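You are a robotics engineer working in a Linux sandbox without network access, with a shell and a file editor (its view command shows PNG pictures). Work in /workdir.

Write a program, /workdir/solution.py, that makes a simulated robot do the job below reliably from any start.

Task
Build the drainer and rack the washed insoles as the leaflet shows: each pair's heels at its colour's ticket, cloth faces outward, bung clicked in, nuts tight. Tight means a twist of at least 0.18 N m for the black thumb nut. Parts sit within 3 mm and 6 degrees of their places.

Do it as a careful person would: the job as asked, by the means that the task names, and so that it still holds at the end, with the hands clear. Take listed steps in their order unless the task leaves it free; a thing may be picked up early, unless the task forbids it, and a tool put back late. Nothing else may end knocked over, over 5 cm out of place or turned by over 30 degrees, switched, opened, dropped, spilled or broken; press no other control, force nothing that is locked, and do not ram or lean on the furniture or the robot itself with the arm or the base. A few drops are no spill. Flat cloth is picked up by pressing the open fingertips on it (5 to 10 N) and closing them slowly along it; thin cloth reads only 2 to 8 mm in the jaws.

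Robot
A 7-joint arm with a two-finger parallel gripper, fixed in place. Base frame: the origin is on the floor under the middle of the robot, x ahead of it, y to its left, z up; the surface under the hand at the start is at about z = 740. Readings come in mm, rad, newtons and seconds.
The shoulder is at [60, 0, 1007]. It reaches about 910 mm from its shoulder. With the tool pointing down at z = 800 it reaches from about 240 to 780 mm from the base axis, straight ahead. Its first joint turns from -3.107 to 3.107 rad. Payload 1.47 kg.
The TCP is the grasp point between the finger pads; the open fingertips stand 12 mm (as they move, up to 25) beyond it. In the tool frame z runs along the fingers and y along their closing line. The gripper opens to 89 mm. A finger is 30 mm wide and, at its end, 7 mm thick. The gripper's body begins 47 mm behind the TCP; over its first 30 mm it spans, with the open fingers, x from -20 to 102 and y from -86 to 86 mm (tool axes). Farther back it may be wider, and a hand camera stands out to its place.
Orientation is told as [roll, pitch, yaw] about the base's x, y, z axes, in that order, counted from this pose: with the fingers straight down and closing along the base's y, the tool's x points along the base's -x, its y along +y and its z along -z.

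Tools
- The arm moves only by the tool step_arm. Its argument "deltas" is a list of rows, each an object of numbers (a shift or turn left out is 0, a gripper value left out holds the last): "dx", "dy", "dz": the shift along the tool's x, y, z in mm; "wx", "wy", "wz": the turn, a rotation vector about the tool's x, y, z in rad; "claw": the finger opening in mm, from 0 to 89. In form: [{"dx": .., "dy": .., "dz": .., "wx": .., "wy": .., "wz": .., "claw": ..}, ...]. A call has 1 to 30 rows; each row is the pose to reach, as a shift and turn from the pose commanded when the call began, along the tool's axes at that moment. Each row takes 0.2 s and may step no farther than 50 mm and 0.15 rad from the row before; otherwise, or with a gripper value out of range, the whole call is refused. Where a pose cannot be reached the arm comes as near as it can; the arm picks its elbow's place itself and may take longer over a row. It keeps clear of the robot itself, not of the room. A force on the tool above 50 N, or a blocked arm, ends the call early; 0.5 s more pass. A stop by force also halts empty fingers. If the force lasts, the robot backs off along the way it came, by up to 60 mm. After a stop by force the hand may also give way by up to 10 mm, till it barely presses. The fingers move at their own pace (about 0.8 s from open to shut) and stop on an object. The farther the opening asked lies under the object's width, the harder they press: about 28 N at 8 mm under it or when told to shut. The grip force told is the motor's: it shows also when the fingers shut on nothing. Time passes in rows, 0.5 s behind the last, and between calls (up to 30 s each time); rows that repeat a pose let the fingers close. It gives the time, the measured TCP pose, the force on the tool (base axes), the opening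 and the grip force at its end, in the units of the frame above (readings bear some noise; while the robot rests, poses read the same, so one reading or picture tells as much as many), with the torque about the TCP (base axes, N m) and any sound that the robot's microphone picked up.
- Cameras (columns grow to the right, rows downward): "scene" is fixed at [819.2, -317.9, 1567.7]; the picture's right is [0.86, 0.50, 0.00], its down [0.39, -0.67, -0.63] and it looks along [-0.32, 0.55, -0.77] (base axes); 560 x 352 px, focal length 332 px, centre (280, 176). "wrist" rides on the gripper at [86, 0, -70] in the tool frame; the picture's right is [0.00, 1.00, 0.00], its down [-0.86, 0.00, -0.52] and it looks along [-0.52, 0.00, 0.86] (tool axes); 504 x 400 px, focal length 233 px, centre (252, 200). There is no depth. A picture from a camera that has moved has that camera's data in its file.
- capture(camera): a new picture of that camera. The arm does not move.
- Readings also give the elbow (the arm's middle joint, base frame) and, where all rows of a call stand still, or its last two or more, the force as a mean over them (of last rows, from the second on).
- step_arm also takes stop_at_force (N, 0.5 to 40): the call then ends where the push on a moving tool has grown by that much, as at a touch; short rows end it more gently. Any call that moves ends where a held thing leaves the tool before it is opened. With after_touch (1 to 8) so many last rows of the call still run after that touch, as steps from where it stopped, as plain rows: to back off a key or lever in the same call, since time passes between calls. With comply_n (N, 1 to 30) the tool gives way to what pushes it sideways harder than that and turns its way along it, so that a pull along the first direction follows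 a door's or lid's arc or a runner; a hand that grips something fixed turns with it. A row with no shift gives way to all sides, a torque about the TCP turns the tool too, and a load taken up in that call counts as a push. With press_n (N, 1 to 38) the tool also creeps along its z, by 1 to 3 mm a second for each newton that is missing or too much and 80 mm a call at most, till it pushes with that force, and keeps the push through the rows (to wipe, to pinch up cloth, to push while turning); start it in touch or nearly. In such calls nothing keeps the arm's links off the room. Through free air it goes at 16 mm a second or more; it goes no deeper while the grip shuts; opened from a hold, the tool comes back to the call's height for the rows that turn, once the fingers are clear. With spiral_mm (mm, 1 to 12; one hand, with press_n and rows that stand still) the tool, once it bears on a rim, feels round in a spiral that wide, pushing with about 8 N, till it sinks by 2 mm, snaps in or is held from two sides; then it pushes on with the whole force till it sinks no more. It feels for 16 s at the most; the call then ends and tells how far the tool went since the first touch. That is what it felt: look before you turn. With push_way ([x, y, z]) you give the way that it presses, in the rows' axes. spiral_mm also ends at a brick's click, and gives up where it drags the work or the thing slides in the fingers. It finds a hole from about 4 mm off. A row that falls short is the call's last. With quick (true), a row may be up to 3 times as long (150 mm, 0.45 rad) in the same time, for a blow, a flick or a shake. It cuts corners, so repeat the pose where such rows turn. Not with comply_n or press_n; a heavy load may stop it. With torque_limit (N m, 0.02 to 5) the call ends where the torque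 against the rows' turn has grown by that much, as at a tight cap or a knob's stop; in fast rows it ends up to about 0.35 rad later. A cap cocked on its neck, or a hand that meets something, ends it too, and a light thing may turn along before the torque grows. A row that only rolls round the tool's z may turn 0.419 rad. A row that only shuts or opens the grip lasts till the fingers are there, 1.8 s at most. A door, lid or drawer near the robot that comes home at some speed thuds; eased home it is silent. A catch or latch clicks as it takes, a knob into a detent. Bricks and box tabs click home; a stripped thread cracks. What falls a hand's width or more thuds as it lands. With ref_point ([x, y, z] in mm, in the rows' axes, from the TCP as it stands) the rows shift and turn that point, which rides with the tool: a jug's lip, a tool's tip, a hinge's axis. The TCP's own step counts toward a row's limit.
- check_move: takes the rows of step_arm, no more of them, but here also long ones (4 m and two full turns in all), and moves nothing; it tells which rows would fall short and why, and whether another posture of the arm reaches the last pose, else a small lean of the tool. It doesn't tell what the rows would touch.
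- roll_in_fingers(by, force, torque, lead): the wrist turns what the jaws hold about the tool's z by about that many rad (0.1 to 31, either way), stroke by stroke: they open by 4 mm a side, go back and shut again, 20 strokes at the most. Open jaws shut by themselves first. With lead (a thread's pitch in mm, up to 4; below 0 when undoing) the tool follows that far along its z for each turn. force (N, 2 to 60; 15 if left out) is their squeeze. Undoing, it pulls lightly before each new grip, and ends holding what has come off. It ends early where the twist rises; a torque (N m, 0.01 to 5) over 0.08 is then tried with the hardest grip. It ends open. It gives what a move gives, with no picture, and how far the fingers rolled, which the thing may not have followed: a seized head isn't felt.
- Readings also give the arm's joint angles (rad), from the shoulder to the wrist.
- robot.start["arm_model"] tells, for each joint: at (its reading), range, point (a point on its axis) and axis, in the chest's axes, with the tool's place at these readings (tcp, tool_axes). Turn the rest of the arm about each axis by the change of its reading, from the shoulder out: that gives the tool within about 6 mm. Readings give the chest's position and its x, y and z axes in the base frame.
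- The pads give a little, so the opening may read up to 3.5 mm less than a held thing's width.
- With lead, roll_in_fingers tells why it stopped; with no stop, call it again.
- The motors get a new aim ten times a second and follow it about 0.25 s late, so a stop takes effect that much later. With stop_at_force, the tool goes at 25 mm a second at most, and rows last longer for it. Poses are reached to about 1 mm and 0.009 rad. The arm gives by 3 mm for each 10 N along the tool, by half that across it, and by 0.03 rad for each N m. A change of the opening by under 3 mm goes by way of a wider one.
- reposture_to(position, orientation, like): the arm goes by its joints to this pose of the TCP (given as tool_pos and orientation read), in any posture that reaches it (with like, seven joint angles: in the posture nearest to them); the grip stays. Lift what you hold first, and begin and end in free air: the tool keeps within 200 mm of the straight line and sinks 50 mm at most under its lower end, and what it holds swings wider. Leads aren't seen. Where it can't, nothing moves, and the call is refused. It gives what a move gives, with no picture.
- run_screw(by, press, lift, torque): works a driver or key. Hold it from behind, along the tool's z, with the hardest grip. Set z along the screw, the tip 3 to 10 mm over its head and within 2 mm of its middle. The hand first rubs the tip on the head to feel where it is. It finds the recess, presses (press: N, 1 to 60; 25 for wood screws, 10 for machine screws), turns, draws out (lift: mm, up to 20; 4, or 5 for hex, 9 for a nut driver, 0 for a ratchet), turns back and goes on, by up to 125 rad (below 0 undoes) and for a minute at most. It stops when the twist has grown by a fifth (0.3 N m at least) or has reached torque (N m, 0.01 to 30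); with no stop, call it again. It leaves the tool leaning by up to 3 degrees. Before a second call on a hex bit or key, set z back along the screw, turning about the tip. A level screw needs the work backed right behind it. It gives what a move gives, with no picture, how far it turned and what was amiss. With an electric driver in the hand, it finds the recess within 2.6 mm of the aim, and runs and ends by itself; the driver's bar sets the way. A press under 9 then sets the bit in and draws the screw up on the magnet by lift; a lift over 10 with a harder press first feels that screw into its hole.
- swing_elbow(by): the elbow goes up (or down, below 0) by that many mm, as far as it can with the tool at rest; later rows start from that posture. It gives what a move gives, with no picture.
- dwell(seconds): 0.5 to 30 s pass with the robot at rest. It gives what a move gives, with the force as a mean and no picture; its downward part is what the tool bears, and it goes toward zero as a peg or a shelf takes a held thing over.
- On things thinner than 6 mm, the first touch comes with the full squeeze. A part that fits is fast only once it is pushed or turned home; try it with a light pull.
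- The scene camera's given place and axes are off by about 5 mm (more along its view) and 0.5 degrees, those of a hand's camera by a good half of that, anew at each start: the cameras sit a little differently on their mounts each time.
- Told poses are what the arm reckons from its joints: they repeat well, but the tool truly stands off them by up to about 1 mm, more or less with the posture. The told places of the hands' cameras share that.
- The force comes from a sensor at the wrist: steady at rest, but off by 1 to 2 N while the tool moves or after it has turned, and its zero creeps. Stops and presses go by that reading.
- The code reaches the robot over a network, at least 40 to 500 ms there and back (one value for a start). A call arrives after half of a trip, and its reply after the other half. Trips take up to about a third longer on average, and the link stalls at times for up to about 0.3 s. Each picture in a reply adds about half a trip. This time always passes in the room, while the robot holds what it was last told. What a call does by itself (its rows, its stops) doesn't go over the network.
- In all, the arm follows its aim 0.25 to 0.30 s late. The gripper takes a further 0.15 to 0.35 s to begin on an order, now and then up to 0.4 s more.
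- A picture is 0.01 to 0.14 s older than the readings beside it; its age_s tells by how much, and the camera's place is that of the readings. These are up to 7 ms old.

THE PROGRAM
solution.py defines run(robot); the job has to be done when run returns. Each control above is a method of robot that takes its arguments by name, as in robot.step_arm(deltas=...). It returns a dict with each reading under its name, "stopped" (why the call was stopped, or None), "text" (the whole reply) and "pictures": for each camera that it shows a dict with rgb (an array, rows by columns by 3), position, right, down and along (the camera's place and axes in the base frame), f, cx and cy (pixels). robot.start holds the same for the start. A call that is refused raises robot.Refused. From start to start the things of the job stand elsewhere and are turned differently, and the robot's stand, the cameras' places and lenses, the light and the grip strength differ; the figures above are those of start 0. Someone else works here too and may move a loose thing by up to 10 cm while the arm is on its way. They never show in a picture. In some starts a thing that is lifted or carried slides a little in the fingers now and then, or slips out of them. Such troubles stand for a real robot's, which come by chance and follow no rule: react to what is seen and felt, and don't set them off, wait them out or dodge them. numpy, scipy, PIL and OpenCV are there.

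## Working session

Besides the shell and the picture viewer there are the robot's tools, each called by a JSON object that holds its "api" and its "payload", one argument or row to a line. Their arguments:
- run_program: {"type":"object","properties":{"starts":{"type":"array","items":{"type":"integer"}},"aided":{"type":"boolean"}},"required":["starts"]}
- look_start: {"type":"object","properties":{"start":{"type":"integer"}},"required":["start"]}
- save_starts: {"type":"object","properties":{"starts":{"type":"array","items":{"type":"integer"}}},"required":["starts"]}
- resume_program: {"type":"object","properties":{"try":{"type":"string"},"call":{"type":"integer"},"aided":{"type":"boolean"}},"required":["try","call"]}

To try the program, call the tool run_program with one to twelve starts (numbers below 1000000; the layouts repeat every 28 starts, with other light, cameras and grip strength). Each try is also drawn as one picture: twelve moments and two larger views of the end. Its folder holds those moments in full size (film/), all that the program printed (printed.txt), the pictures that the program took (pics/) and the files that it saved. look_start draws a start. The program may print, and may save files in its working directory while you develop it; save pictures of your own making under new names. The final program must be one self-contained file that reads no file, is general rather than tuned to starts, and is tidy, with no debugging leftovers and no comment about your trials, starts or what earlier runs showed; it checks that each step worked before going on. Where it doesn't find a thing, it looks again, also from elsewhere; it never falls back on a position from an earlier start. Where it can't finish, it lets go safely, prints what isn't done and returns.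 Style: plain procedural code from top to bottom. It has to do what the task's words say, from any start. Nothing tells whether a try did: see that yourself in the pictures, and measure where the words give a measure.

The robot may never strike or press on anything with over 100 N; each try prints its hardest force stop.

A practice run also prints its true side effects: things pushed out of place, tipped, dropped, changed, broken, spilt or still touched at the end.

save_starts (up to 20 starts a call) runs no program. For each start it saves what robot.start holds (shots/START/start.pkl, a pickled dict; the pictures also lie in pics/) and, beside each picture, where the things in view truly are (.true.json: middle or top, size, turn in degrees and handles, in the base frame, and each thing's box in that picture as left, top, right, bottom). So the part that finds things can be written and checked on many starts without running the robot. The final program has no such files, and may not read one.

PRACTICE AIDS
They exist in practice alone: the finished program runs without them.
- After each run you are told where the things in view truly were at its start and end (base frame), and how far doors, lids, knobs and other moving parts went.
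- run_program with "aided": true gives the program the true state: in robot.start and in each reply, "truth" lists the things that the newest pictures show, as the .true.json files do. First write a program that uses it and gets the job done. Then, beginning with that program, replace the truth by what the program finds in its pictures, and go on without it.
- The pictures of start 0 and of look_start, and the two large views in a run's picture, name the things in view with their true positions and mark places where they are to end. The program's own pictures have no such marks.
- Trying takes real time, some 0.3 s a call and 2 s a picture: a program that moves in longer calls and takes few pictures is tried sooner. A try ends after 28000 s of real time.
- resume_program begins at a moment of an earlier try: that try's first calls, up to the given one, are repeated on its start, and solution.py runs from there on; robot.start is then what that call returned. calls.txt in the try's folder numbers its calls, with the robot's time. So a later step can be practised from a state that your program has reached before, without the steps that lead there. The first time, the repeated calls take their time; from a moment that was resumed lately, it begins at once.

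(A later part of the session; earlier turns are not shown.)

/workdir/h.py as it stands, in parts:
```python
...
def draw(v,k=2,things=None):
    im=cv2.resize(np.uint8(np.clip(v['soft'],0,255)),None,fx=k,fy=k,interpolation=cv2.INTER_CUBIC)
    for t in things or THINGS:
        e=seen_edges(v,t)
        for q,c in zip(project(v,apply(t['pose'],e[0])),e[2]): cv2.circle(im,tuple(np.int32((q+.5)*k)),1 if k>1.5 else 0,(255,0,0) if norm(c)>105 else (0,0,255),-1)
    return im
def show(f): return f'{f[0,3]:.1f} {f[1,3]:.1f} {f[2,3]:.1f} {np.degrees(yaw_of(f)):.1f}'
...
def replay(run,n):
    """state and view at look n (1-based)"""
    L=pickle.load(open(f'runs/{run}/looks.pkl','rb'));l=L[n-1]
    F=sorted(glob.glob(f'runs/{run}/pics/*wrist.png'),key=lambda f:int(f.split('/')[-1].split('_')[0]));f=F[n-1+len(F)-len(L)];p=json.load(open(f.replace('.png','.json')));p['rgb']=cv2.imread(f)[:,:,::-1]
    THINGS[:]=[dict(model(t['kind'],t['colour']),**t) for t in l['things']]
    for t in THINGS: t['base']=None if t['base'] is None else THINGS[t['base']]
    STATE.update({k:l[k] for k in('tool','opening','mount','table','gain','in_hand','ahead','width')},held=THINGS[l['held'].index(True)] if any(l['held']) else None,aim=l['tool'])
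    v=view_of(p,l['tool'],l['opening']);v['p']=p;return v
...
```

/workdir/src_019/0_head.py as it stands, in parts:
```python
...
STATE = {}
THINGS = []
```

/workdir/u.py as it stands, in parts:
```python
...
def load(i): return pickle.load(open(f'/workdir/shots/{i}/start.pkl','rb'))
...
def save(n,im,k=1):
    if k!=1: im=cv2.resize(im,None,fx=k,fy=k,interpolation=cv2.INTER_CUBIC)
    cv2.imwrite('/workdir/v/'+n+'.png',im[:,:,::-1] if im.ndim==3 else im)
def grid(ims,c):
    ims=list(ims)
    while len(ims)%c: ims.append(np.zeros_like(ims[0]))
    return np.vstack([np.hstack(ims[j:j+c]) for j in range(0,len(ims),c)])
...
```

```bash
cd /workdir && ./L 019_start18 'STEP orange ticket' 3000; echo; ./L 019_start25 'STEP grey ticket' 3000; echo;  ./L 019_start23 'STEP blue ticket' 2000; echo; ./L 019_start27 'slipped' 1500; ls runs/019_start18 | head -50 | tr '\n' ' '; ls runs/019_start18/film
```

```text
 234  45  398 STEP orange ticket 581.0 -40.4 744.1 135.54; plan -0.07 ([0. 0. 44.5] 0.00 0); seen 0.54 [-0.25 0.37 -0.]; > None | heard: thud; TROUBLE it slipped out of the fingers; close 1.00 ((1.00 0.27 0.17) (-0.00 0.09 0.40) (-0.00 0.05 0.21)); plan -0.01 ([0. 0. 44.5] 0.00 0); seen 0.17 [0. 0. 0.]; TROUBLE it is not where it was; weak ticket 0.14; weak ticket 0.14; found ticket 0.08 595.9 -53.6 740.1 138.51 1.00; found ticket 0.12 594.8 -51.8 740.1 122.96 1.00; found ticket 0.12 590.4 -47.0 740.1 129.00 1.00; TROUBLE no ticket was found; weak ticket 0.43; close 1.00 ((1.00 0.26 0.18) (1.00 0.16 0.24) (-0.00 0.08 0.33)); plan -0.03 ([0. 0. 44.5] 0.00 0); seen 0.21 [0 0 -0.]; TROUBLE it is not where it was; weak ticket 0.33; close 1.00 ((1.00 0.26 0.18) (1.00 0.16 0.24) (-0.00 0.08 0.27)); plan -0.02 ([0. 0. 44.5] 0.00 0); seen 0.20 [0. 0. 0.]; TROUBLE it is not where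 it was; weak ticket 0.30; close 0.00 ((1.00 0.24 0.20) (1.00 0.12 0.21) (0.00 0.08 0.30)); plan inf None; plan inf None; plan 1.23 ([0. 24.46 17.25] -1.54 0.00); FETCH 680.7 222.4 743.1 -84.84 0.00 [0.03 0. -1.]; seen 0.30 [0.55 0 1.55]; TROUBLE the fingers did not get hold of it; weak ticket 0.26; weak ticket 0.29; found ticket 0.07 347.3 -500.8 740.1 38.14 1.00; found ticket 0.12 686.4 -57.6 743.1 -134.93 -0.00; found ticket 0.11 685.3 -56.7 743.1 -135.06 -0.00; TROUBLE no ticket was found; weak ticket 0.00; MOVED strip 0.17 (0.53 0.69) 533.8 5.8 740.1 135.54 556.4 25.6 740.1 114.10; close -0.00 ((-0.00 0.14 0.61) (0.00 0.10 0.22) (-0.00 0.06 0.24)); plan inf None; plan inf None; plan 1.75 ([0 23.51 15.57] 1.53 0.00); FETCH 640.9 218.8 743.1 95.16 0.00 [0.04 0. -1.]; seen 0.28 [0. 0. 0.]; TROUBLE it is not where it was

 179  37  312 STEP grey ticket 450.5 108.9 744.0 134.76; MOVED handle 0.55 (0.35 0.61) 588.5 278.1 740.0 51.64 588.8 277.9 740.0 51.48; plan -0.01 ([0. 0. 44.5] 0.00 0); seen 0.57 [-0.37 0.12 -0.]; > the held thing left the tool; the commanded pose is now the measured one | heard: thud; TROUBLE it slipped out of the fingers; close 1.00 ((1.00 0.29 0.11) (1.00 0.20 0.06) (0.00 0.11 0.06)); plan -0.02 ([0. 0. 44.5] 0.00 0); seen 0.25 [0. 0. 0.]; TROUBLE it is not where it was; weak ticket 0.31; close 1.00 ((1.00 0.32 0.15) (1.00 0.30 0.11) (-0.00 0.13 0.07)); plan 1.24 ([0. 0. 44.26] 0.00 0); seen 0.23 [0. 0 0.]; TROUBLE it is not where it was; MOVED ticket 0.20 (0.30 0.50) 477.9 106.3 740.0 138.34 373.3 21.4 743.0 134.87; close 1.00 ((1.00 0.38 0.21) (1.00 0.28 0.10) (0.00 0.19 0.09)); plan -0.00 ([0. 0. 44.5] 0.00 0); seen 0.07 [0. 0. 0.]; TROUBLE it is not where it was; weak ticket 0.16; weak ticket 0.08; found ticket 0.12 489.4 -250.8 740.0 77.44 1.00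; refused 3 [1.65 -0.51 0.03 2.53 0.04 0.63 -0.03] [2.08 -0.51 0. 2.53 0 0.62 0.]; split 99.00; refused 2 [1.84 -0.54 0.04 2.44 0.04 0.74 -0.03] [2.08 -0.51 0. 2.53 0 0.62 0.]; split 99.00; refused 1 [1.84 -0.54 0.04 2.44 0.04 0.74 -0.03] [1.98 -0.54 0. 2.43 0. 0.75 -0.]; split 99.00; refused 0 [1.86 -0.54 0.06 2.4 0.05 0.78 -0.04] [1.98 -0.54 0. 2.43 0. 0.75 -0.]; refused 1 [2.06 -0.54 -0.07 2.43 -0.06 0.76 0.04] [2.08 -0.51 0. 2.53 0 0.62 0.]; split 99.00; refused 0 [2.06 -0.54 -0.07 2.43 -0.06 0.76 0.04] [2.03 -0.53 0. 2.45 0. 0.73 -0.]; refused 0 [2.37 -0.56 -0.3 2.44 -0.26 0.75 0.19] [2.08 -0.51 0. 2.53 0 0.62 0.]; found ticket 0.16 316.3 -365.9 740.0 78.43 1.00; MOVED ticket 0.06 (0.37 0.43) 316.3 -365.9 740.0 78.43 257.5 -441.8 740.0 28.14; weak ticket 0.43; close 1.00 ((1.00 0.14 0.27) (1.00 0.03 0.27) (0.00 0.06 0.10)); plan 0.01 ([0. 0. 44.5] 0.00 0); seen 0.11 [0. 0. 0.]; TROUBLE it is not where it was; weak ticket 0.27; weak ticket 0.10; found ticket 0.17 490.0 -253.3 740.0 78.21 1.00; weak ticket 0.16; TROUBLE the ticket was not found again; weak ticket 0.08; weak ticket 0.11; found ticket 0.17 490.8 -247.1 740.0 78.66 1.00; weak ticket 0.00; TROUBLE the ticket was not found again; weak ticket 0.18; weak ticket 0.10; found ticket 0.14 478.7 -417.0 740.0 49.38 1.00; close 1.00 ((1.00 0.04 0.34) (1.00 0.08 0.19) (1.00 0.02 0.27)); plan 0.01 ([0. 0. 44.5] 0.00 0); seen 0.23 [0. 0. 0.]; TROUBLE it is not where it was

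 236  46  382 STEP blue ticket 510.6 19.4 744.1 136.77; plan -0.01 ([0. 0. 44.5] 0.00 0); seen 0.74 [-2.15 0.17 -0.]; pan 0.69; TROUBLE it slipped out of the fingers; > stopped in row 3: the held thing left the tool; the commanded pose is now the measured one |; TROUBLE the way up was stopped; close 1.00 ((1.00 0.00 0.15) (1.00 0.00 0.11) (-0.00 0.00 0.15)); plan 0.68 ([1.13 0. 46.34] -0.14 0); seen 0.09 [0. 0. 0.]; TROUBLE it is not where it was; weak ticket 0.23; weak ticket 0.16; found ticket 0.35 328.6 247.3 748.1 128.63 1.00; close 1.00 ((1.00 0.55 0.45) (-0.00 0.19 0.11) (0.00 0.18 0.06)); plan 0.02 ([0. 0. 44.5] 0.00 0); seen 0.58 [-0.27 -0.35 -0.]; pan 0.70; felt -2.89 0.00 0.00; home -2.89; placed 0.81 [0.22 -0.87]

 538  91  943 STEP purple insole 144.7 576.9 748.0 42.82; plan 0.21 ([60. 0. 80.37] 0.00 0); seen 0.79 [0 0.15 0.]; > stopped in row 8: the held thing left the tool; the commanded pose is now the measured one |; TROUBLE it slipped out of the fingers; plan 0.21 ([60. 0. 80.37] 0.00 0); seen 0.77 [0 -0.08 0.]; pan 0.71; felt -0.13 0.00 0.00; home -0.13; placed 0.74 [-0.75 -0.05]
1319 124 2144 STEP black nut 750.0 -20.4 740.0 133.07; plan -0.00 ([0. 0. 27.58] 0.00 0); seen 0.81 [0.15 -0.31 -0.]; > the held thing left the tool; the commanded pose is now the measured one | heard: thud; TROUBLE it slipped out of the fingers; > None | heard: thud; weak nut 0.01; weak nut 0.01; found nut 0.09 524.7 240.0 748.0 26.61 1.00; found nut 0.13 -192.1 732.9 740.0 26.61 1.00; found nut 0.08 492.8 281.8 748.0 93.15 1.00; TROUBLE no nut was found; weak nut 0.12; weak nut 0.12; found nut 0.09 412.9 362.0 748.0 93.15 1.00; found nut 0.12 -268.5 790.8 740.0 26.61 1.00; found nut 0.08 -269.8 788.1 740.0 26.61 1.00; TROUBLE no nut was found; weak nut 0.18; weak nut 0.15; found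 nut 0.07 434.9 339.7 748.0 93.15 1.00; found nut 0.12 -189.0 730.6 740.0 26.61 1.00; found nut 0.09 -269.6 787.7 740.0 26.61 1.00; TROUBLE no nut was found; weak nut 0.13; weak nut 0.13; found nut 0.11 414.5 361.9 748.0 93.15 1.00; refused 3 [1.58 -0.26 0. 2.32 0 0.58 0.01] [-0.61 -0.51 0. 2.53 0. 0.62 -0.]; split 99.00; found nut 0.12 -268.7 790.3 740.0 133.07 1.00; found nut 0.08 -269.9 788.0 740.0 26.61 1.00; TROUBLE no nut was found; weak nut 0.16; weak nut 0.15; found nut 0.09 412.7 362.3 748.0 93.15 1.00; found nut 0.12 -268.6 790.2 740.0 133.07 1.00; found nut 0.09 -270.0 788.1 740.0 26.61 1.00; TROUBLE no nut was found; weak nut 0.17; weak nut 0.14; found nut 0.10 412.5 361.9 748.0 93.15 1.00; found nut 0.10 -192.3 732.6 740.0 26.61 1.00; found nut 0.07 412.8 361.7 748.0 93.15 1.00; TROUBLE 
calls.txt film film.png log.txt looks.pkl o025.jpg o026.jpg o027.jpg o029.jpg o031.jpg o032.jpg o034.jpg o036.jpg o037.jpg o039.jpg o040.jpg o041.jpg o043.jpg o044.jpg o045.jpg o047.jpg o052.jpg o080.jpg o085.jpg o090.jpg o120.jpg pics printed.txt solution.py 00_0s.png
01_25s.png
02_66s.png
03_110s.png
04_139s.png
05_203s.png
06_253s.png
07_351s.png
08_434s.png
09_537s.png
10_739s.png
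11_804s.png
```

View /workdir/runs/019_start25/film.png

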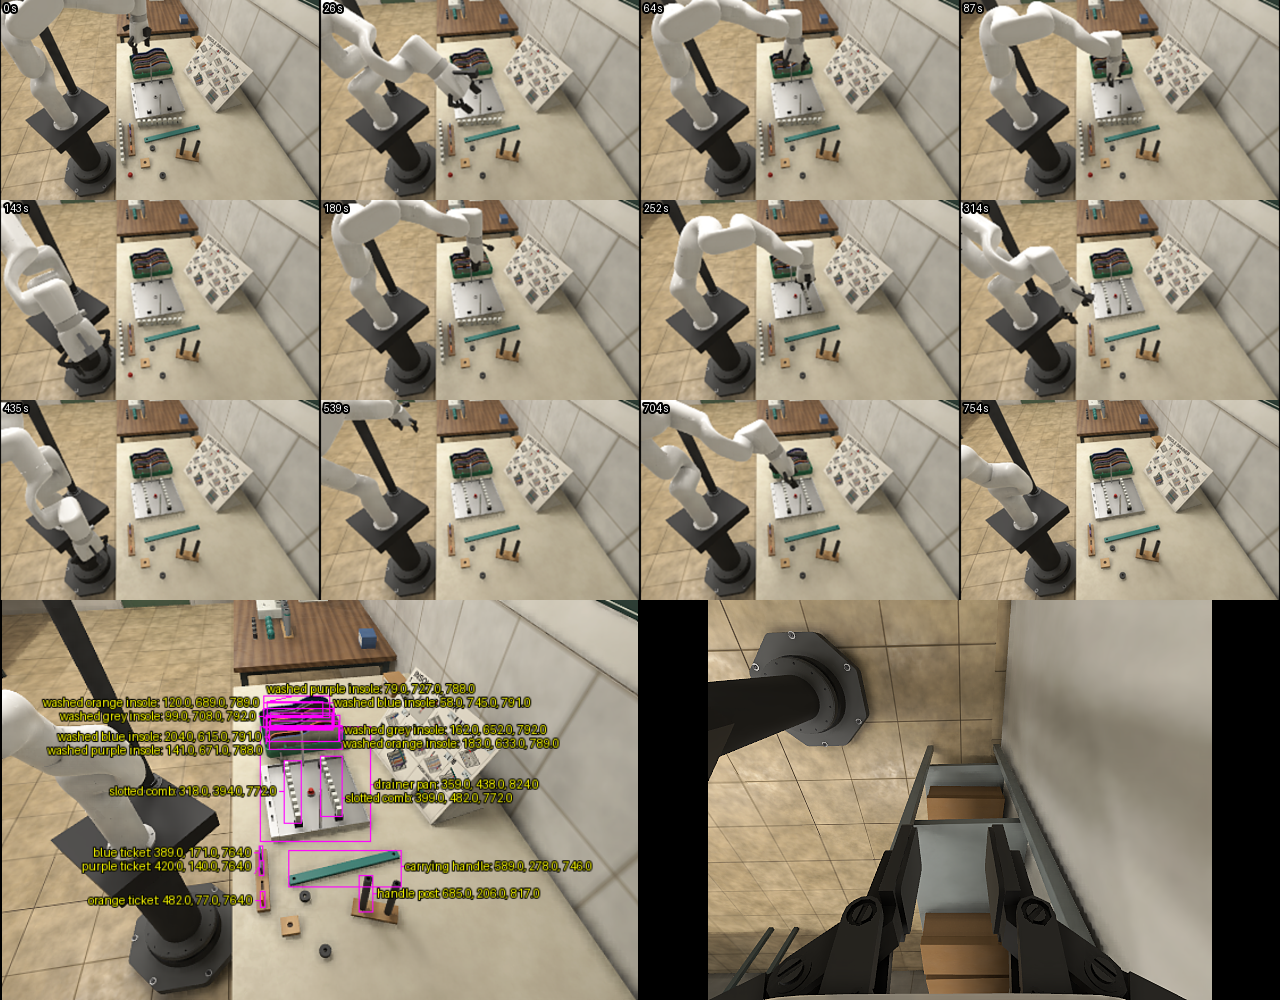

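```bash
cd /workdir && for r in 019_start25 019_start18 019_start23 019_start27 019_start26 019_start21; do grep -n -B3 -A1 "slipped" runs/$r/log.txt | cut -c1-150 | head -14; echo; done; cat mont.py u.py; ls runs/019_start25/pics | sed -n '70,84p' | tr '\n' ' '; sed -n '183,200p' runs/019_start25/calls.txt | cut -c1-260
```

```text
71- 190  39  330   settle [ 0.1 0.03 -0.04]
72- 191  39  332  gripped 6.00
73- 194  39  340     > the held thing left the tool; the commanded pose is now the measured one | heard: thud
74: 194  39  340  TROUBLE it slipped out of the fingers
75- 212  43  368  close 1.00 ((1.00 0.29 0.11) (1.00 0.20 0.06) (0.00 0.11 0.06))

91- 244  47  416   settle [-0.07 -0.16 -0.17]
92- 245  47  418  gripped 6.00
93- 247  47  422     > None | heard: thud
94: 247  47  422  TROUBLE it slipped out of the fingers
95- 260  51  440  close 1.00 ((1.00 0.27 0.17) (-0.00 0.09 0.40) (-0.00 0.05 0.21))

93- 247  48  399  gripped 6.00
94- 253  49  409  pan 0.69 450.4 310.3 740.1 -50.98
95- 255  49  412     > stopped in row 3: TOUCH | 
96: 255  49  412  TROUBLE it slipped out of the fingers
97- 256  49  413     > stopped in row 3: the held thing left the tool; the commanded pose is now the measured one | 

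217- 548  93  961   settle [0.43 0.22 0.31]
218- 549  93  963  gripped 5.50
219- 550  93  965     > stopped in row 8: the held thing left the tool; the commanded pose is now the measured one | 
220: 550  93  965  TROUBLE it slipped out of the fingers
221- 555  94  973  plan 0.21 ([60. 0. 80.37] 0.00 0)
--
818-1331 126 2168   settle [-0.52 -0.13 -0.28]
819-1332 126 2171  gripped 26.00
820-1335 126 2179     > the held thing left the tool; the commanded pose is now the measured one | heard: thud
821:1335 126 2179  TROUBLE it slipped out of the fingers
822-1336 126 2181     > None | heard: thud

261- 666 113  903   settle [ 0.29 0.5 -0.16]
262- 667 113  905  gripped 26.00
263- 671 114  909     > stopped in row 6: the held thing left the tool; the commanded pose is now the measured one | 
264: 671 114  909  TROUBLE it slipped out of the fingers
265- 676 115  915  MOVED handle 0.39 (0.48 0.71) 585.7 -200.7 740.1 0.48 587.0 -193.4 740.1 2.62

629-1112 127 1951   settle [ 0.56 -0.02 0.2 0.56 -0.02 0.2 ]
630-1113 127 1952   settle [ 0.76 -0.12 0.4 0.76 -0.12 0.4 ]
631-1115 127 1957     > stopped in row 14: the held thing left the tool; the commanded pose is now the measured one | heard: thud
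632:1115 127 1957  TROUBLE it slipped out of the fingers
633-1119 128 1964  weak post 0.05

import pickle,cv2,numpy as np,sys
for cam,n,c in (('scene',6,3),('wrist',6,3)):
  for b in range(0,36,n):
    ims=[]
    for i in range(b,b+n):
        s=pickle.load(open(f'shots/{i}/start.pkl','rb'))
        im=s['pictures'][cam]['rgb'][:,:,::-1].copy()
        cv2.putText(im,str(i),(5,20),0,0.7,(0,0,255),2)
        ims.append(im)
    cv2.imwrite(f'v/{cam}{b}.png',np.vstack([np.hstack(ims[j:j+c]) for j in range(0,n,c)]))
import pickle,cv2,numpy as np,json
def load(i): return pickle.load(open(f'/workdir/shots/{i}/start.pkl','rb'))
def ray(p,u,v): return np.array(p['along'])+np.array(p['right'])*(u-p['cx'])/p['f']+np.array(p['down'])*(v-p['cy'])/p['f']
def onz(p,u,v,z):
    r=ray(p,u,v); return np.array(p['position'])+r*(z-p['position'][2])/r[2]
def proj(p,P):
    d=np.asarray(P,float)-p['position']; z=d@p['along']
    return np.stack([p['cx']+p['f']*(d@p['right'])/z,p['cy']+p['f']*(d@p['down'])/z],-1)
def pic(path):
    p=json.load(open(path.replace('.png','.json')))
    for k in('position','right','down','along'): p[k]=np.array(p[k])
    p['rgb']=cv2.imread(path)[:,:,::-1].copy(); return p
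def tri(obs):
    A=np.zeros((3,3));b=np.zeros(3)
    for p,u,v in obs:
        r=ray(p,u,v);r/=np.linalg.norm(r);M=np.eye(3)-np.outer(r,r);A+=M;b+=M@p['position']
    return np.linalg.solve(A,b)
def ortho(p,c,yaw,z,w,h,res=0.5):
    a=np.radians(yaw);ex=np.array([np.cos(a),np.sin(a),0]);ey=np.array([-np.sin(a),np.cos(a),0])
    X,Y=np.meshgrid(np.arange(-w/2,w/2,res)+res/2,-(np.arange(-h/2,h/2,res)+res/2))
    P=np.array([c[0],c[1],z])+X[...,None]*ex+Y[...,None]*ey
    uv=proj(p,P).astype(np.float32)-0.5
    return cv2.remap(p['rgb'],uv[...,0],uv[...,1],cv2.INTER_CUBIC)
def save(n,im,k=1):
    if k!=1: im=cv2.resize(im,None,fx=k,fy=k,interpolation=cv2.INTER_CUBIC)
    cv2.imwrite('/workdir/v/'+n+'.png',im[:,:,::-1] if im.ndim==3 else im)
def grid(ims,c):
    ims=list(ims)
    while len(ims)%c: ims.append(np.zeros_like(ims[0]))
    return np.vstack([np.hstack(ims[j:j+c]) for j in range(0,len(ims),c)])
def drawbox(im,p,t,k,col=(255,0,255)):
    a=np.radians(t['yaw']);R=np.array([[np.cos(a),-np.sin(a),0],[np.sin(a),np.cos(a),0],[0,0,1]])
    C=np.array([[x,y,z] for x in(-.5,.5) for y in(-.5,.5) for z in(-.5,.5)])
    uv=proj(p,(C*t['size'])@R.T+t['centre'])*k
    for i in range(8):
        for j in range(i):
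            if abs(C[i]-C[j]).sum()==1: cv2.line(im,tuple(uv[i].astype(int)),tuple(uv[j].astype(int)),col,1)
def plane(p,o,ex,ey,w,h,res=0.2,g=10):
    X,Y=np.meshgrid(np.arange(-w/2,w/2,res)+res/2,-(np.arange(-h/2,h/2,res)+res/2))
    P=np.array(o,float)+X[...,None]*np.array(ex)+Y[...,None]*np.array(ey)
    uv=proj(p,P).astype(np.float32)-0.5
    im=cv2.remap(p['rgb'],uv[...,0],uv[...,1],cv2.INTER_CUBIC)
    im=(255*(im/255.)**.75).astype(np.uint8)
    if g:
      for x in np.arange(-(w//2//g)*g,w/2,g):
        for y in np.arange(-(h//2//g)*g,h/2,g):
            cv2.circle(im,(int((x+w/2)/res),int((h/2-y)/res)),3 if x==0 and y==0 else 1,(255,0,0) if x%(5*g) or y%(5*g) else (0,0,255),-1)
    return im
181_wrist.png 187_wrist.json 187_wrist.png 194_wrist.json 194_wrist.png 200_wrist.json 200_wrist.png 211_wrist.json 211_wrist.png 215_wrist.json 215_wrist.png 220_wrist.json 220_wrist.png 232_wrist.json 232_wrist.png 183 321.1 s reposture_to
184 322.9 s step_arm
185 324.4 s dwell
186 324.8 s capture
187 326.2 s step_arm
188 328.6 s step_arm
189 329.8 s step_arm
190 331.6 s step_arm
191 333.0 s step_arm
192 335.2 s step_arm
193 339.5 s reposture_to
194 341.6 s step_arm
195 344.2 s reposture_to
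196 345.7 s dwell
197 346.1 s capture
198 348.2 s reposture_to
199 349.8 s step_arm
200 351.2 s dwell
```

```bash
cd /workdir && cat > v1.py <<'E'
exec(open('h.py').read())
ims=[]
for a in sys.argv[2:]:
    r,ns=a.split(':')
    for n in ns.split(','):
        v=replay(r,int(n));im=np.ascontiguousarray(v['p']['rgb']);cv2.putText(im,f'{r} {n}',(5,15),0,0.5,(255,0,0),1);ims.append(im);print(r,n,show(STATE['tool']))
save('a',grid(ims,int(sys.argv[1])))
E
python v1.py 3 019_start25:40,41,42 019_start18:48,49,50 019_start27:127,128,129
```

```text
019_start25 40 429.4 103.1 985.4 15.5
019_start25 41 451.0 21.0 889.8 3.1
019_start25 42 405.6 183.1 890.4 28.1
019_start18 48 542.3 -37.7 985.1 -4.7
019_start18 49 539.3 -123.4 985.3 -14.2
019_start18 50 553.2 42.8 985.2 5.2
019_start27 127 711.6 -18.0 984.9 -1.6
019_start27 128 708.8 -140.9 985.7 -12.2
019_start27 129 716.0 103.1 985.3 8.9
```

View /workdir/v/a.png

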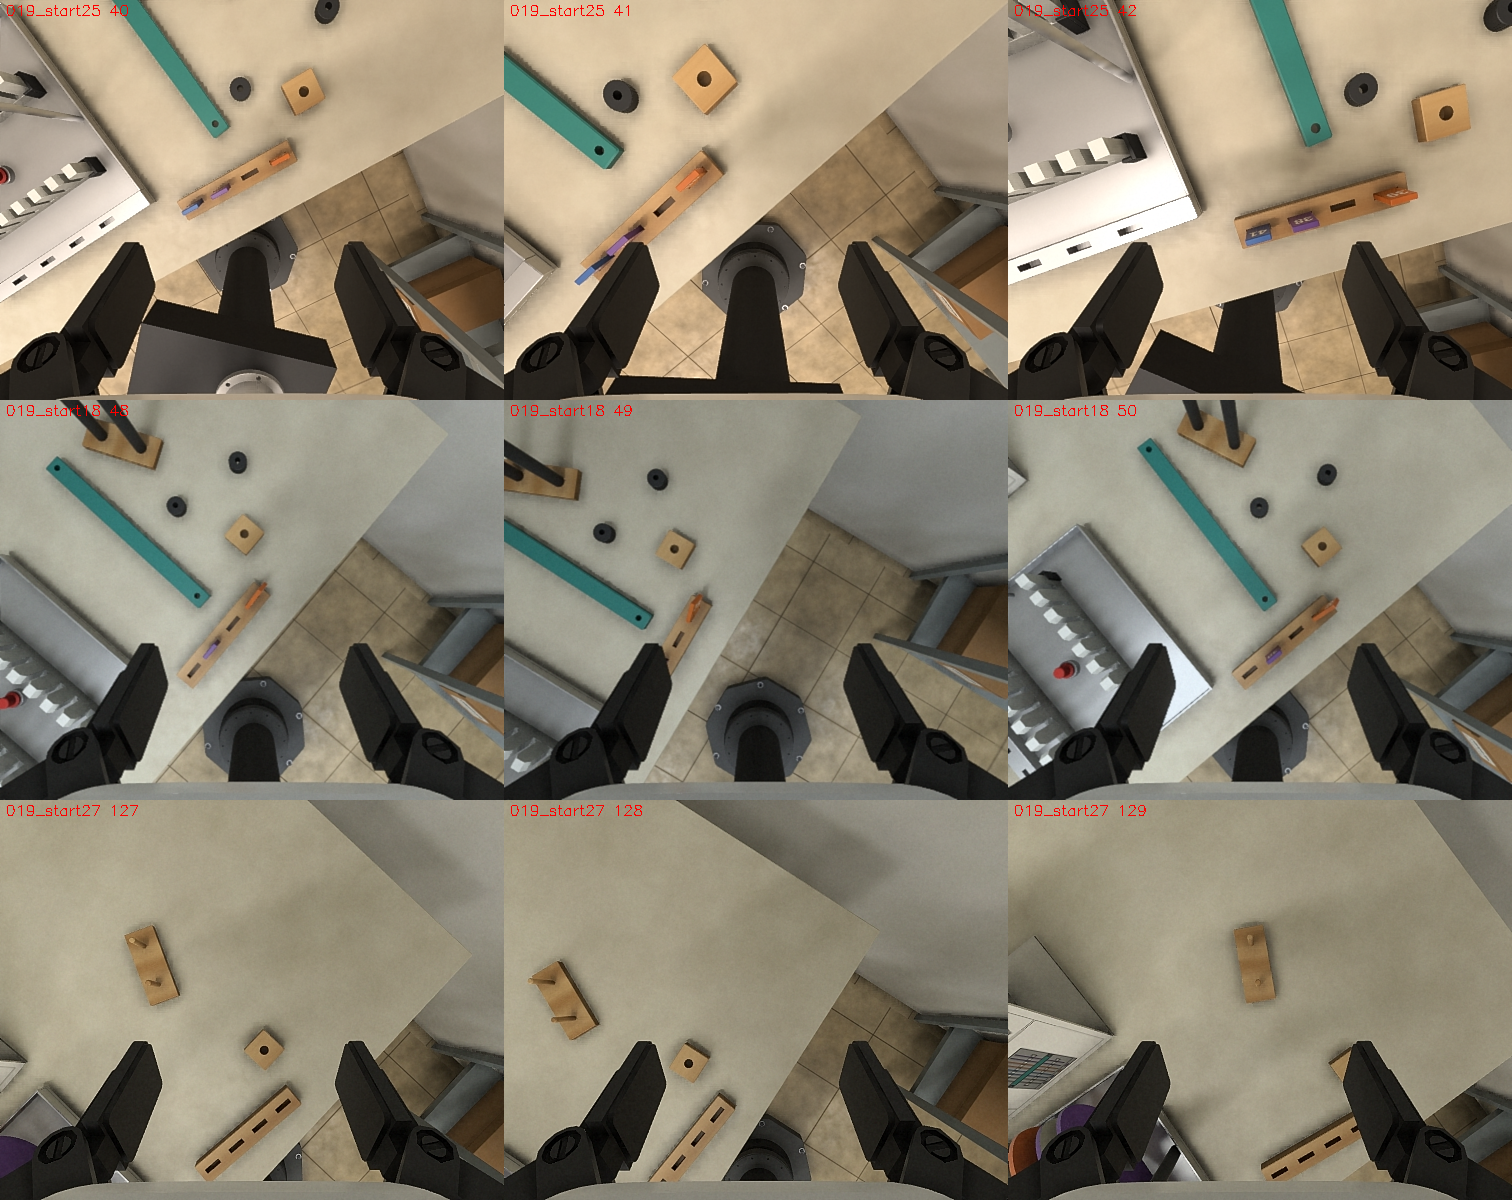

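```bash
cd /workdir && ./L 019_start21 'STEP black' 1500 | sed 's/felt //g'; ./L 019_start24 'STEP teal' 900; ./L 019_start27 'STEP teal' 900; cat t14.py; ls runs | tr '\n' ' '
```

```text
 618 105  945 STEP black post 601.2 -439.6 750.1 4.86; plan 0.45 ([-0.8 0.8 131.34] 0.14 0); seen 0.76 [1.7 -0.72 -0.]; slide 2.42 [1.77 0.06 -1.47] -0.07; SLID; pan 0.66; 163.01 0.00 0.00; 163.11 1.10 0.00; 163.11 -1.10 0.00; 163.31 -0.55 -0.95; 163.11 0.55 0.95; 163.21 0.55 -0.95; 163.21 -0.55 0.95; 163.22 2.10 0.00; 163.32 -2.10 0.00; 74.01 -1.82 -1.05; 73.31 1.82 1.05; 62.91 -1.82 1.05; 68.10 1.82 -1.05; 70.30 3.20 0.00; 60.30 -3.20 0.00; 63.70 -1.05 -1.82; 67.41 1.05 1.82; 67.30 1.05 -1.82; 63.20 -1.05 1.82; 69.01 2.96 1.22; 62.41 -2.96 1.22; 62.60 -2.96 -1.22; 69.39 2.96 -1.22; 65.20 0.00 2.10; 66.20 -0.00 -2.10; 72.40 4.30 0.00; 59.70 -4.30 0.00; 68.60 2.26 2.26; 62.90 -2.26 2.26; home 167.11; TROUBLE it did not go home; slide 9.05 [-3.44 -0.13 8.23] -0.88; SLID; pan 0.66; 58.14 0.00 0.00; 60.74 1.10 0.00; 57.15 -1.10 0.00; 57.36 -0.55 -0.95; 58.95 0.55 0.95; 59.86 0.55 -0.95; 56.94 -0.55 0.95; 61.93 2.10 0.00; 55.94 -2.10 0.00; 56.04 -1.82 -1.05; 60.94 1.82 1.05; 56.04 -1.82 1.05; 61.74 1.82 -1.05; 64.34 3.20 0.00; 52.64 -3.20 0.00; 57.05 -1.05 -1.82; 60.84 1.05 1.82; 60.24 1.05 -1.82; 58.85 -1.05 1.82; 65.45 2.96 1.22; 53.54 -2.96 1.22; 53.54 -2.96 -1.22; 63.04 2.96 -1.22; 59.25 0.00 2.10; 58.16 -0.00 
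1089 123 1914 STEP black post 661.0 -434.5 750.1 4.86; weak nut 0.00; plan 0.73 ([-1.65 1.65 132.65] 0.28 0); seen 0.73 [1.74 -0.46 -0.]; slide 0.57 [0.35 -0.06 0.41] 0.28; pan 0.77; > stopped in row 14: the held thing left the tool; the commanded pose is now the measured one | heard: thud; TROUBLE it slipped out of the fingers; weak post 0.05; weak post 0.09; found post 0.15 -169.9 -575.2 749.1 97.57 -0.00; MOVED post 0.18 (0.49 0.50) -169.9 -575.2 749.1 97.57 -207.3 -709.9 749.1 -176.52; > the force on the tool passed its limit at 50 N (the readings are from after the stop); the commanded pose is now the measured one | stops so far: 1, the hardest at 50 N; TROUBLE a swing was stopped (the force on the tool passed its limit at 50 N (the readings are from after the stop); the commanded pose is now the measured one); > None | stops so far: 1, the hardest at 50 N; > None | stops so far: 1, the hardest at 50 N; weak post 0.37; > None | stops so far: 1, the hardest at 50 N; > stopped in row 3: the force on the tool passed its limit at 50 N (the readings are from after the stop); the commanded pose is now the measured one | stops so far: 2, the hardest at 50 N; TROUBLE the way down was stopped; > None | stops so far: 2, the hardest at 50 N; > None | stops so far: 2, the hardest at 50 N; > None | stops so far: 2, the hardest at 50 N; weak post 0.37; > None | stops so far: 2, the hardest at 50 N; > None | stops so far: 2, the hardest at 50 N; > None | stops so far: 2, the hardest at
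 608 103  931 STEP teal handle 733.6 159.3 740.0 47.77; plan 0.93 ([-60. 0. 27.14] 0.00 0); seen 0.76 [1.11 -0.14 0.47]; slide 6.18 [3.75 -0.32 2.4] -0.89; SLID; pan 0.66; miss 0 25 2.74; miss 0 25.50 1.76; miss 0 24.00 2.08; miss 0 24.50 2.02; miss 0 25.00 1.26; miss 0 24.50 1.53; miss 0 25.00 2.61; miss 0 24.50 1.42; miss 0 24.00 2.12; miss 0 24.50 1.42; miss 0 25.00 2.49; miss 0 25.50 0.82; miss 0 25.00 1.80; miss 0 24.50 2.41; miss 0 25.00 1.35; miss 0 24.50 2.46; miss 0 24.00 1.77; miss 0 24.50 1.59; miss 0 24.00 1.92; miss 0 24.50 1.28; miss 0 24.00 2.01; miss 0 24.50 1.15; miss 0 24.00 2.06; miss 0 23.50 1.85; miss 0 24.00 1.77; miss 0 23.50 2.23; miss 0 24.00 2.17; miss 0 23.50 2.27; miss 0 24.00 1.81; miss 0 24.50 2.05; miss 0 24.00 2.55; miss 0 24.50 2.51; miss 0 25.00 1.57; miss 0 24.50 2.04; miss 0 25.00 1.43; miss 0 24.50 2.15; miss 0 25.00 1.27; miss 0 24.50 2.07; miss 0 24
 677 113 1197 STEP teal handle 715.8 156.7 740.0 44.60; weak block 0.00; plan 0.43 ([0. 0. 27.14] 0.00 0); seen 0.74 [1.35 -0.32 0.52]; slide 5.08 [-4.17 -0.24 0.91] -0.72; SLID; pan 0.81; miss 0 25 1.45; miss 0 24.50 1.69; miss 0 25.00 1.49; miss 0 25.50 0.90; miss 0 25.00 1.27; miss 0 24.50 1.80; miss 0 25.00 1.22; miss 0 24.50 1.39; miss 0 25.00 1.31; miss 0 25.50 0.91; miss 0 25.00 1.33; miss 0 24.50 1.57; miss 0 24.00 1.69; miss 0 24.50 0.99; miss 0 24.00 1.64; miss 0 24.50 0.98; miss 0 25.00 0.89; miss 0 24.50 1.20; miss 0 24.00 1.75; miss 0 23.50 2.06; miss 0 24.00 1.19; miss 0 24.50 1.23; miss 0 24.00 1.33; miss 0 24.50 0.94; miss 0 24.00 1.39; miss 0 24.50 0.84; miss 0 24.00 1.30; miss 0 24.50 0.93; miss 0 24.00 1.47; miss 0 23.50 1.24; miss 0 24.00 0.93; miss 0 23.50 1.79; miss 0 23.00 2.21; miss 0 23.50 1.11; miss 0 24.00 1.19; miss 0 23.50 1.78; miss 0 24.00 1.57; miss 0 23.5
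__name__='x';exec(open('t13.py').read())
def slid(part,view,guesses,rot):
    thought,tried=STATE['tool']@STATE['in_hand'],[]
    A=pose(*apply(STATE['tool'],(0,0,12)),yaw_of(STATE['tool']))
    for x,z,r in guesses:
        part['pose']=A@twist((x,0,-z),(0,r,0))@inv(A)@thought
        s=fit(part,[view],(5,3,2),(4,0.4,4,0.003,rot,0.004),A)
        D=inv(A)@part['pose']@inv(thought)@A
        d=np.array([D[0,3],-D[2,3],np.degrees(turn_of(D)[1])])
        tried.append((s-0.004*norm(d),*d))
    part['pose']=thought
    return np.array(max(tried))
kind=sys.argv[1];rot=float(sys.argv[2]);R=[]
for run,k,g,n,felt,pl,went in cases('runs/01[67]_start*'):
    if k!=kind: continue
    a=np.zeros(4)
    if n>g+1:
        v=replay(run,g+1);a=slid(STATE['held'],v,[(0,0,0)],rot)
    v=replay(run,n);b=slid(STATE['held'],v,[(0,0,0),(3,3,0),(-3,3,0)]+([(0,3,.05),(0,3,-.05)] if rot>.01 else []),rot)
    v=replay(run,n);z0=(STATE['tool']@STATE['in_hand'])[2,3];T=STATE['tool'];state(run,n+1);z0-=(T@STATE['in_hand'])[2,3]
    h=float(felt[0][0])+z0;d=(b-a)[1:]
    if kind=='bung': h-=6
    if abs(h)>1.5 or norm(d)>(2.5 if n>g+1 else 5): print(run[1:].replace('_start',':'),n,'%.2f'%b[0],d.round(1),'felt %.1f'%h,felt[-1][1:],pl)
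    if abs(h)<1.5: R.append(d)
print(kind,len(R),np.mean(R,0),np.std(R,0))
002_start1 004_start1 005_start1 006_start1 007_start1 008_start0 008_start2 008_start3 008_start6 009_start0 009_start1 009_start10 009_start11 009_start2 009_start3 009_start4 009_start5 009_start6 009_start7 009_start8 009_start9 010_start2 010_start7 011_start2 012_start2 013_start2 014_start2 015_start0 015_start1 015_start10 015_start11 015_start13 015_start3 015_start4 015_start5 015_start6 015_start7 015_start8 015_start9 016_start0 016_start11 016_start13 016_start24 016_start3 016_start4 016_start5 016_start6 016_start7 017_start0 017_start11 017_start12 017_start14 017_start15 017_start16 017_start17 017_start2 017_start24 017_start9 018_start17 019_start14 019_start18 019_start19 019_start20 019_start21 019_start22 019_start23 019_start24 019_start25 019_start26 019_start27 019_start3 
```

```bash
cd /workdir && cat t13.py; python - <<'E'
import json,glob
seen=set()
for f in sorted(glob.glob('shots/*/pics/*.true.json')):
    d=json.load(open(f)); d=d if isinstance(d,list) else d.get('things',d)
    for t in d:
        n=t.get('name',t.get('what'))
        if n not in seen and ('insole' not in n or 'grey' in n) and ('ticket' not in n or 'grey' in n): seen.add(n);print(t)
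E
cat > v2.py <<'E'
exec(open('h.py').read())
ims=[]
for r,n in (('019_start3',105),('019_start3',106),('019_start3',107),('019_start21',107),('019_start21',108),('019_start21',109)):
    v=replay(r,n);P=sorted([t for t in THINGS if t['kind']=='post'],key=lambda t:norm(t['pose'][:2,3]-STATE['tool'][:2,3]))[0]
    im=draw(v,5,[P]);ims.append(im[130*5:300*5,227*5:277*5])
save('a',np.uint8(255*(grid(ims,6)/255)**.6))
E
python v2.py
```

```text
exec(open('h.py').read())
def cases(pat='runs/01[5-9]_start*'):
    for run in sorted(glob.glob(pat)):
        run=run[5:]
        if run=='017_start24': continue
        L=[l for l in open(f'runs/{run}/log.txt') if 'settle' not in l and 'TOUCH' not in l]
        g=None
        for i,l in enumerate(L):
            w=l.split()
            if len(w)<5: continue
            if w[3]=='STEP': kind=w[5]
            if w[3]=='gripped': g=int(w[1])
            if w[3]=='pan' and g is not None:
                felt=[];pl=None;went=''
                for m in L[i+1:]:
                    u=m.split()
                    if len(u)<4: break
                    if u[3]=='felt': felt.append(u[4:])
                    if u[3]=='miss': went+='m'
                    if 'went' in m: went+=m[m.index('['):m.index(']')+1]
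                    if u[3]=='placed': pl=m[m.index('['):].strip();break
                    if u[3] in('TROUBLE','STEP'): break
                if felt: yield run,kind,g,int(w[1]),felt,pl,went
                g=None
if __name__=='__main__':
    from collections import Counter
    C=Counter()
    for run,kind,g,n,felt,pl,went in cases():
        C[kind]+=1
        h=float(felt[0][0])
        if (abs(h)>1.5 and kind!='bung') or (kind=='bung' and h>7.5) or 'm' in went: print(run[1:].replace('_start',':'),kind,n,h,len(felt),' '.join(felt[-1]) if len(felt)>1 else '',pl,went)
    print(C)
{'name': 'drainer pan', 'centre': [506.0, 375.0, 824.0], 'size': [304.0, 288.0, 169.0], 'yaw': 44.0, 'tilt': 0, 'foot_top_z': [740.0, 909.0], 'box': [249, 109, 361, 197]}
{'name': 'slotted comb', 'centre': [704.0, 305.0, 764.0], 'size': [238.0, 14.0, 48.0], 'yaw': -127.0, 'tilt': 0, 'foot_top_z': [740.0, 788.0], 'box': [312, 170, 385, 207]}
{'name': 'washed grey insole', 'centre': [217.0, 515.0, 792.0], 'size': [6.0, 268.0, 88.0], 'yaw': -31.0, 'tilt': 0, 'foot_top_z': [748.0, 836.0], 'box': [218, 78, 283, 113]}
{'name': 'grey ticket', 'centre': [525.0, -5.0, 764.0], 'size': [24.0, 6.0, 40.0], 'yaw': -46.0, 'tilt': 0, 'foot_top_z': [744.0, 784.0], 'box': [241, 234, 245, 248]}
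{'name': 'carrying handle', 'centre': [692.0, 131.0, 746.0], 'size': [304.0, 26.0, 12.0], 'yaw': 46.0, 'tilt': 0, 'foot_top_z': [740.0, 752.0], 'box': [267, 217, 372, 252]}
{'name': 'handle post', 'centre': [609.0, -373.0, 817.0], 'size': [18.0, 18.0, 135.0], 'yaw': -103.0, 'tilt': 0, 'foot_top_z': [750.0, 885.0], 'box': [343, 184, 357, 211]}
```

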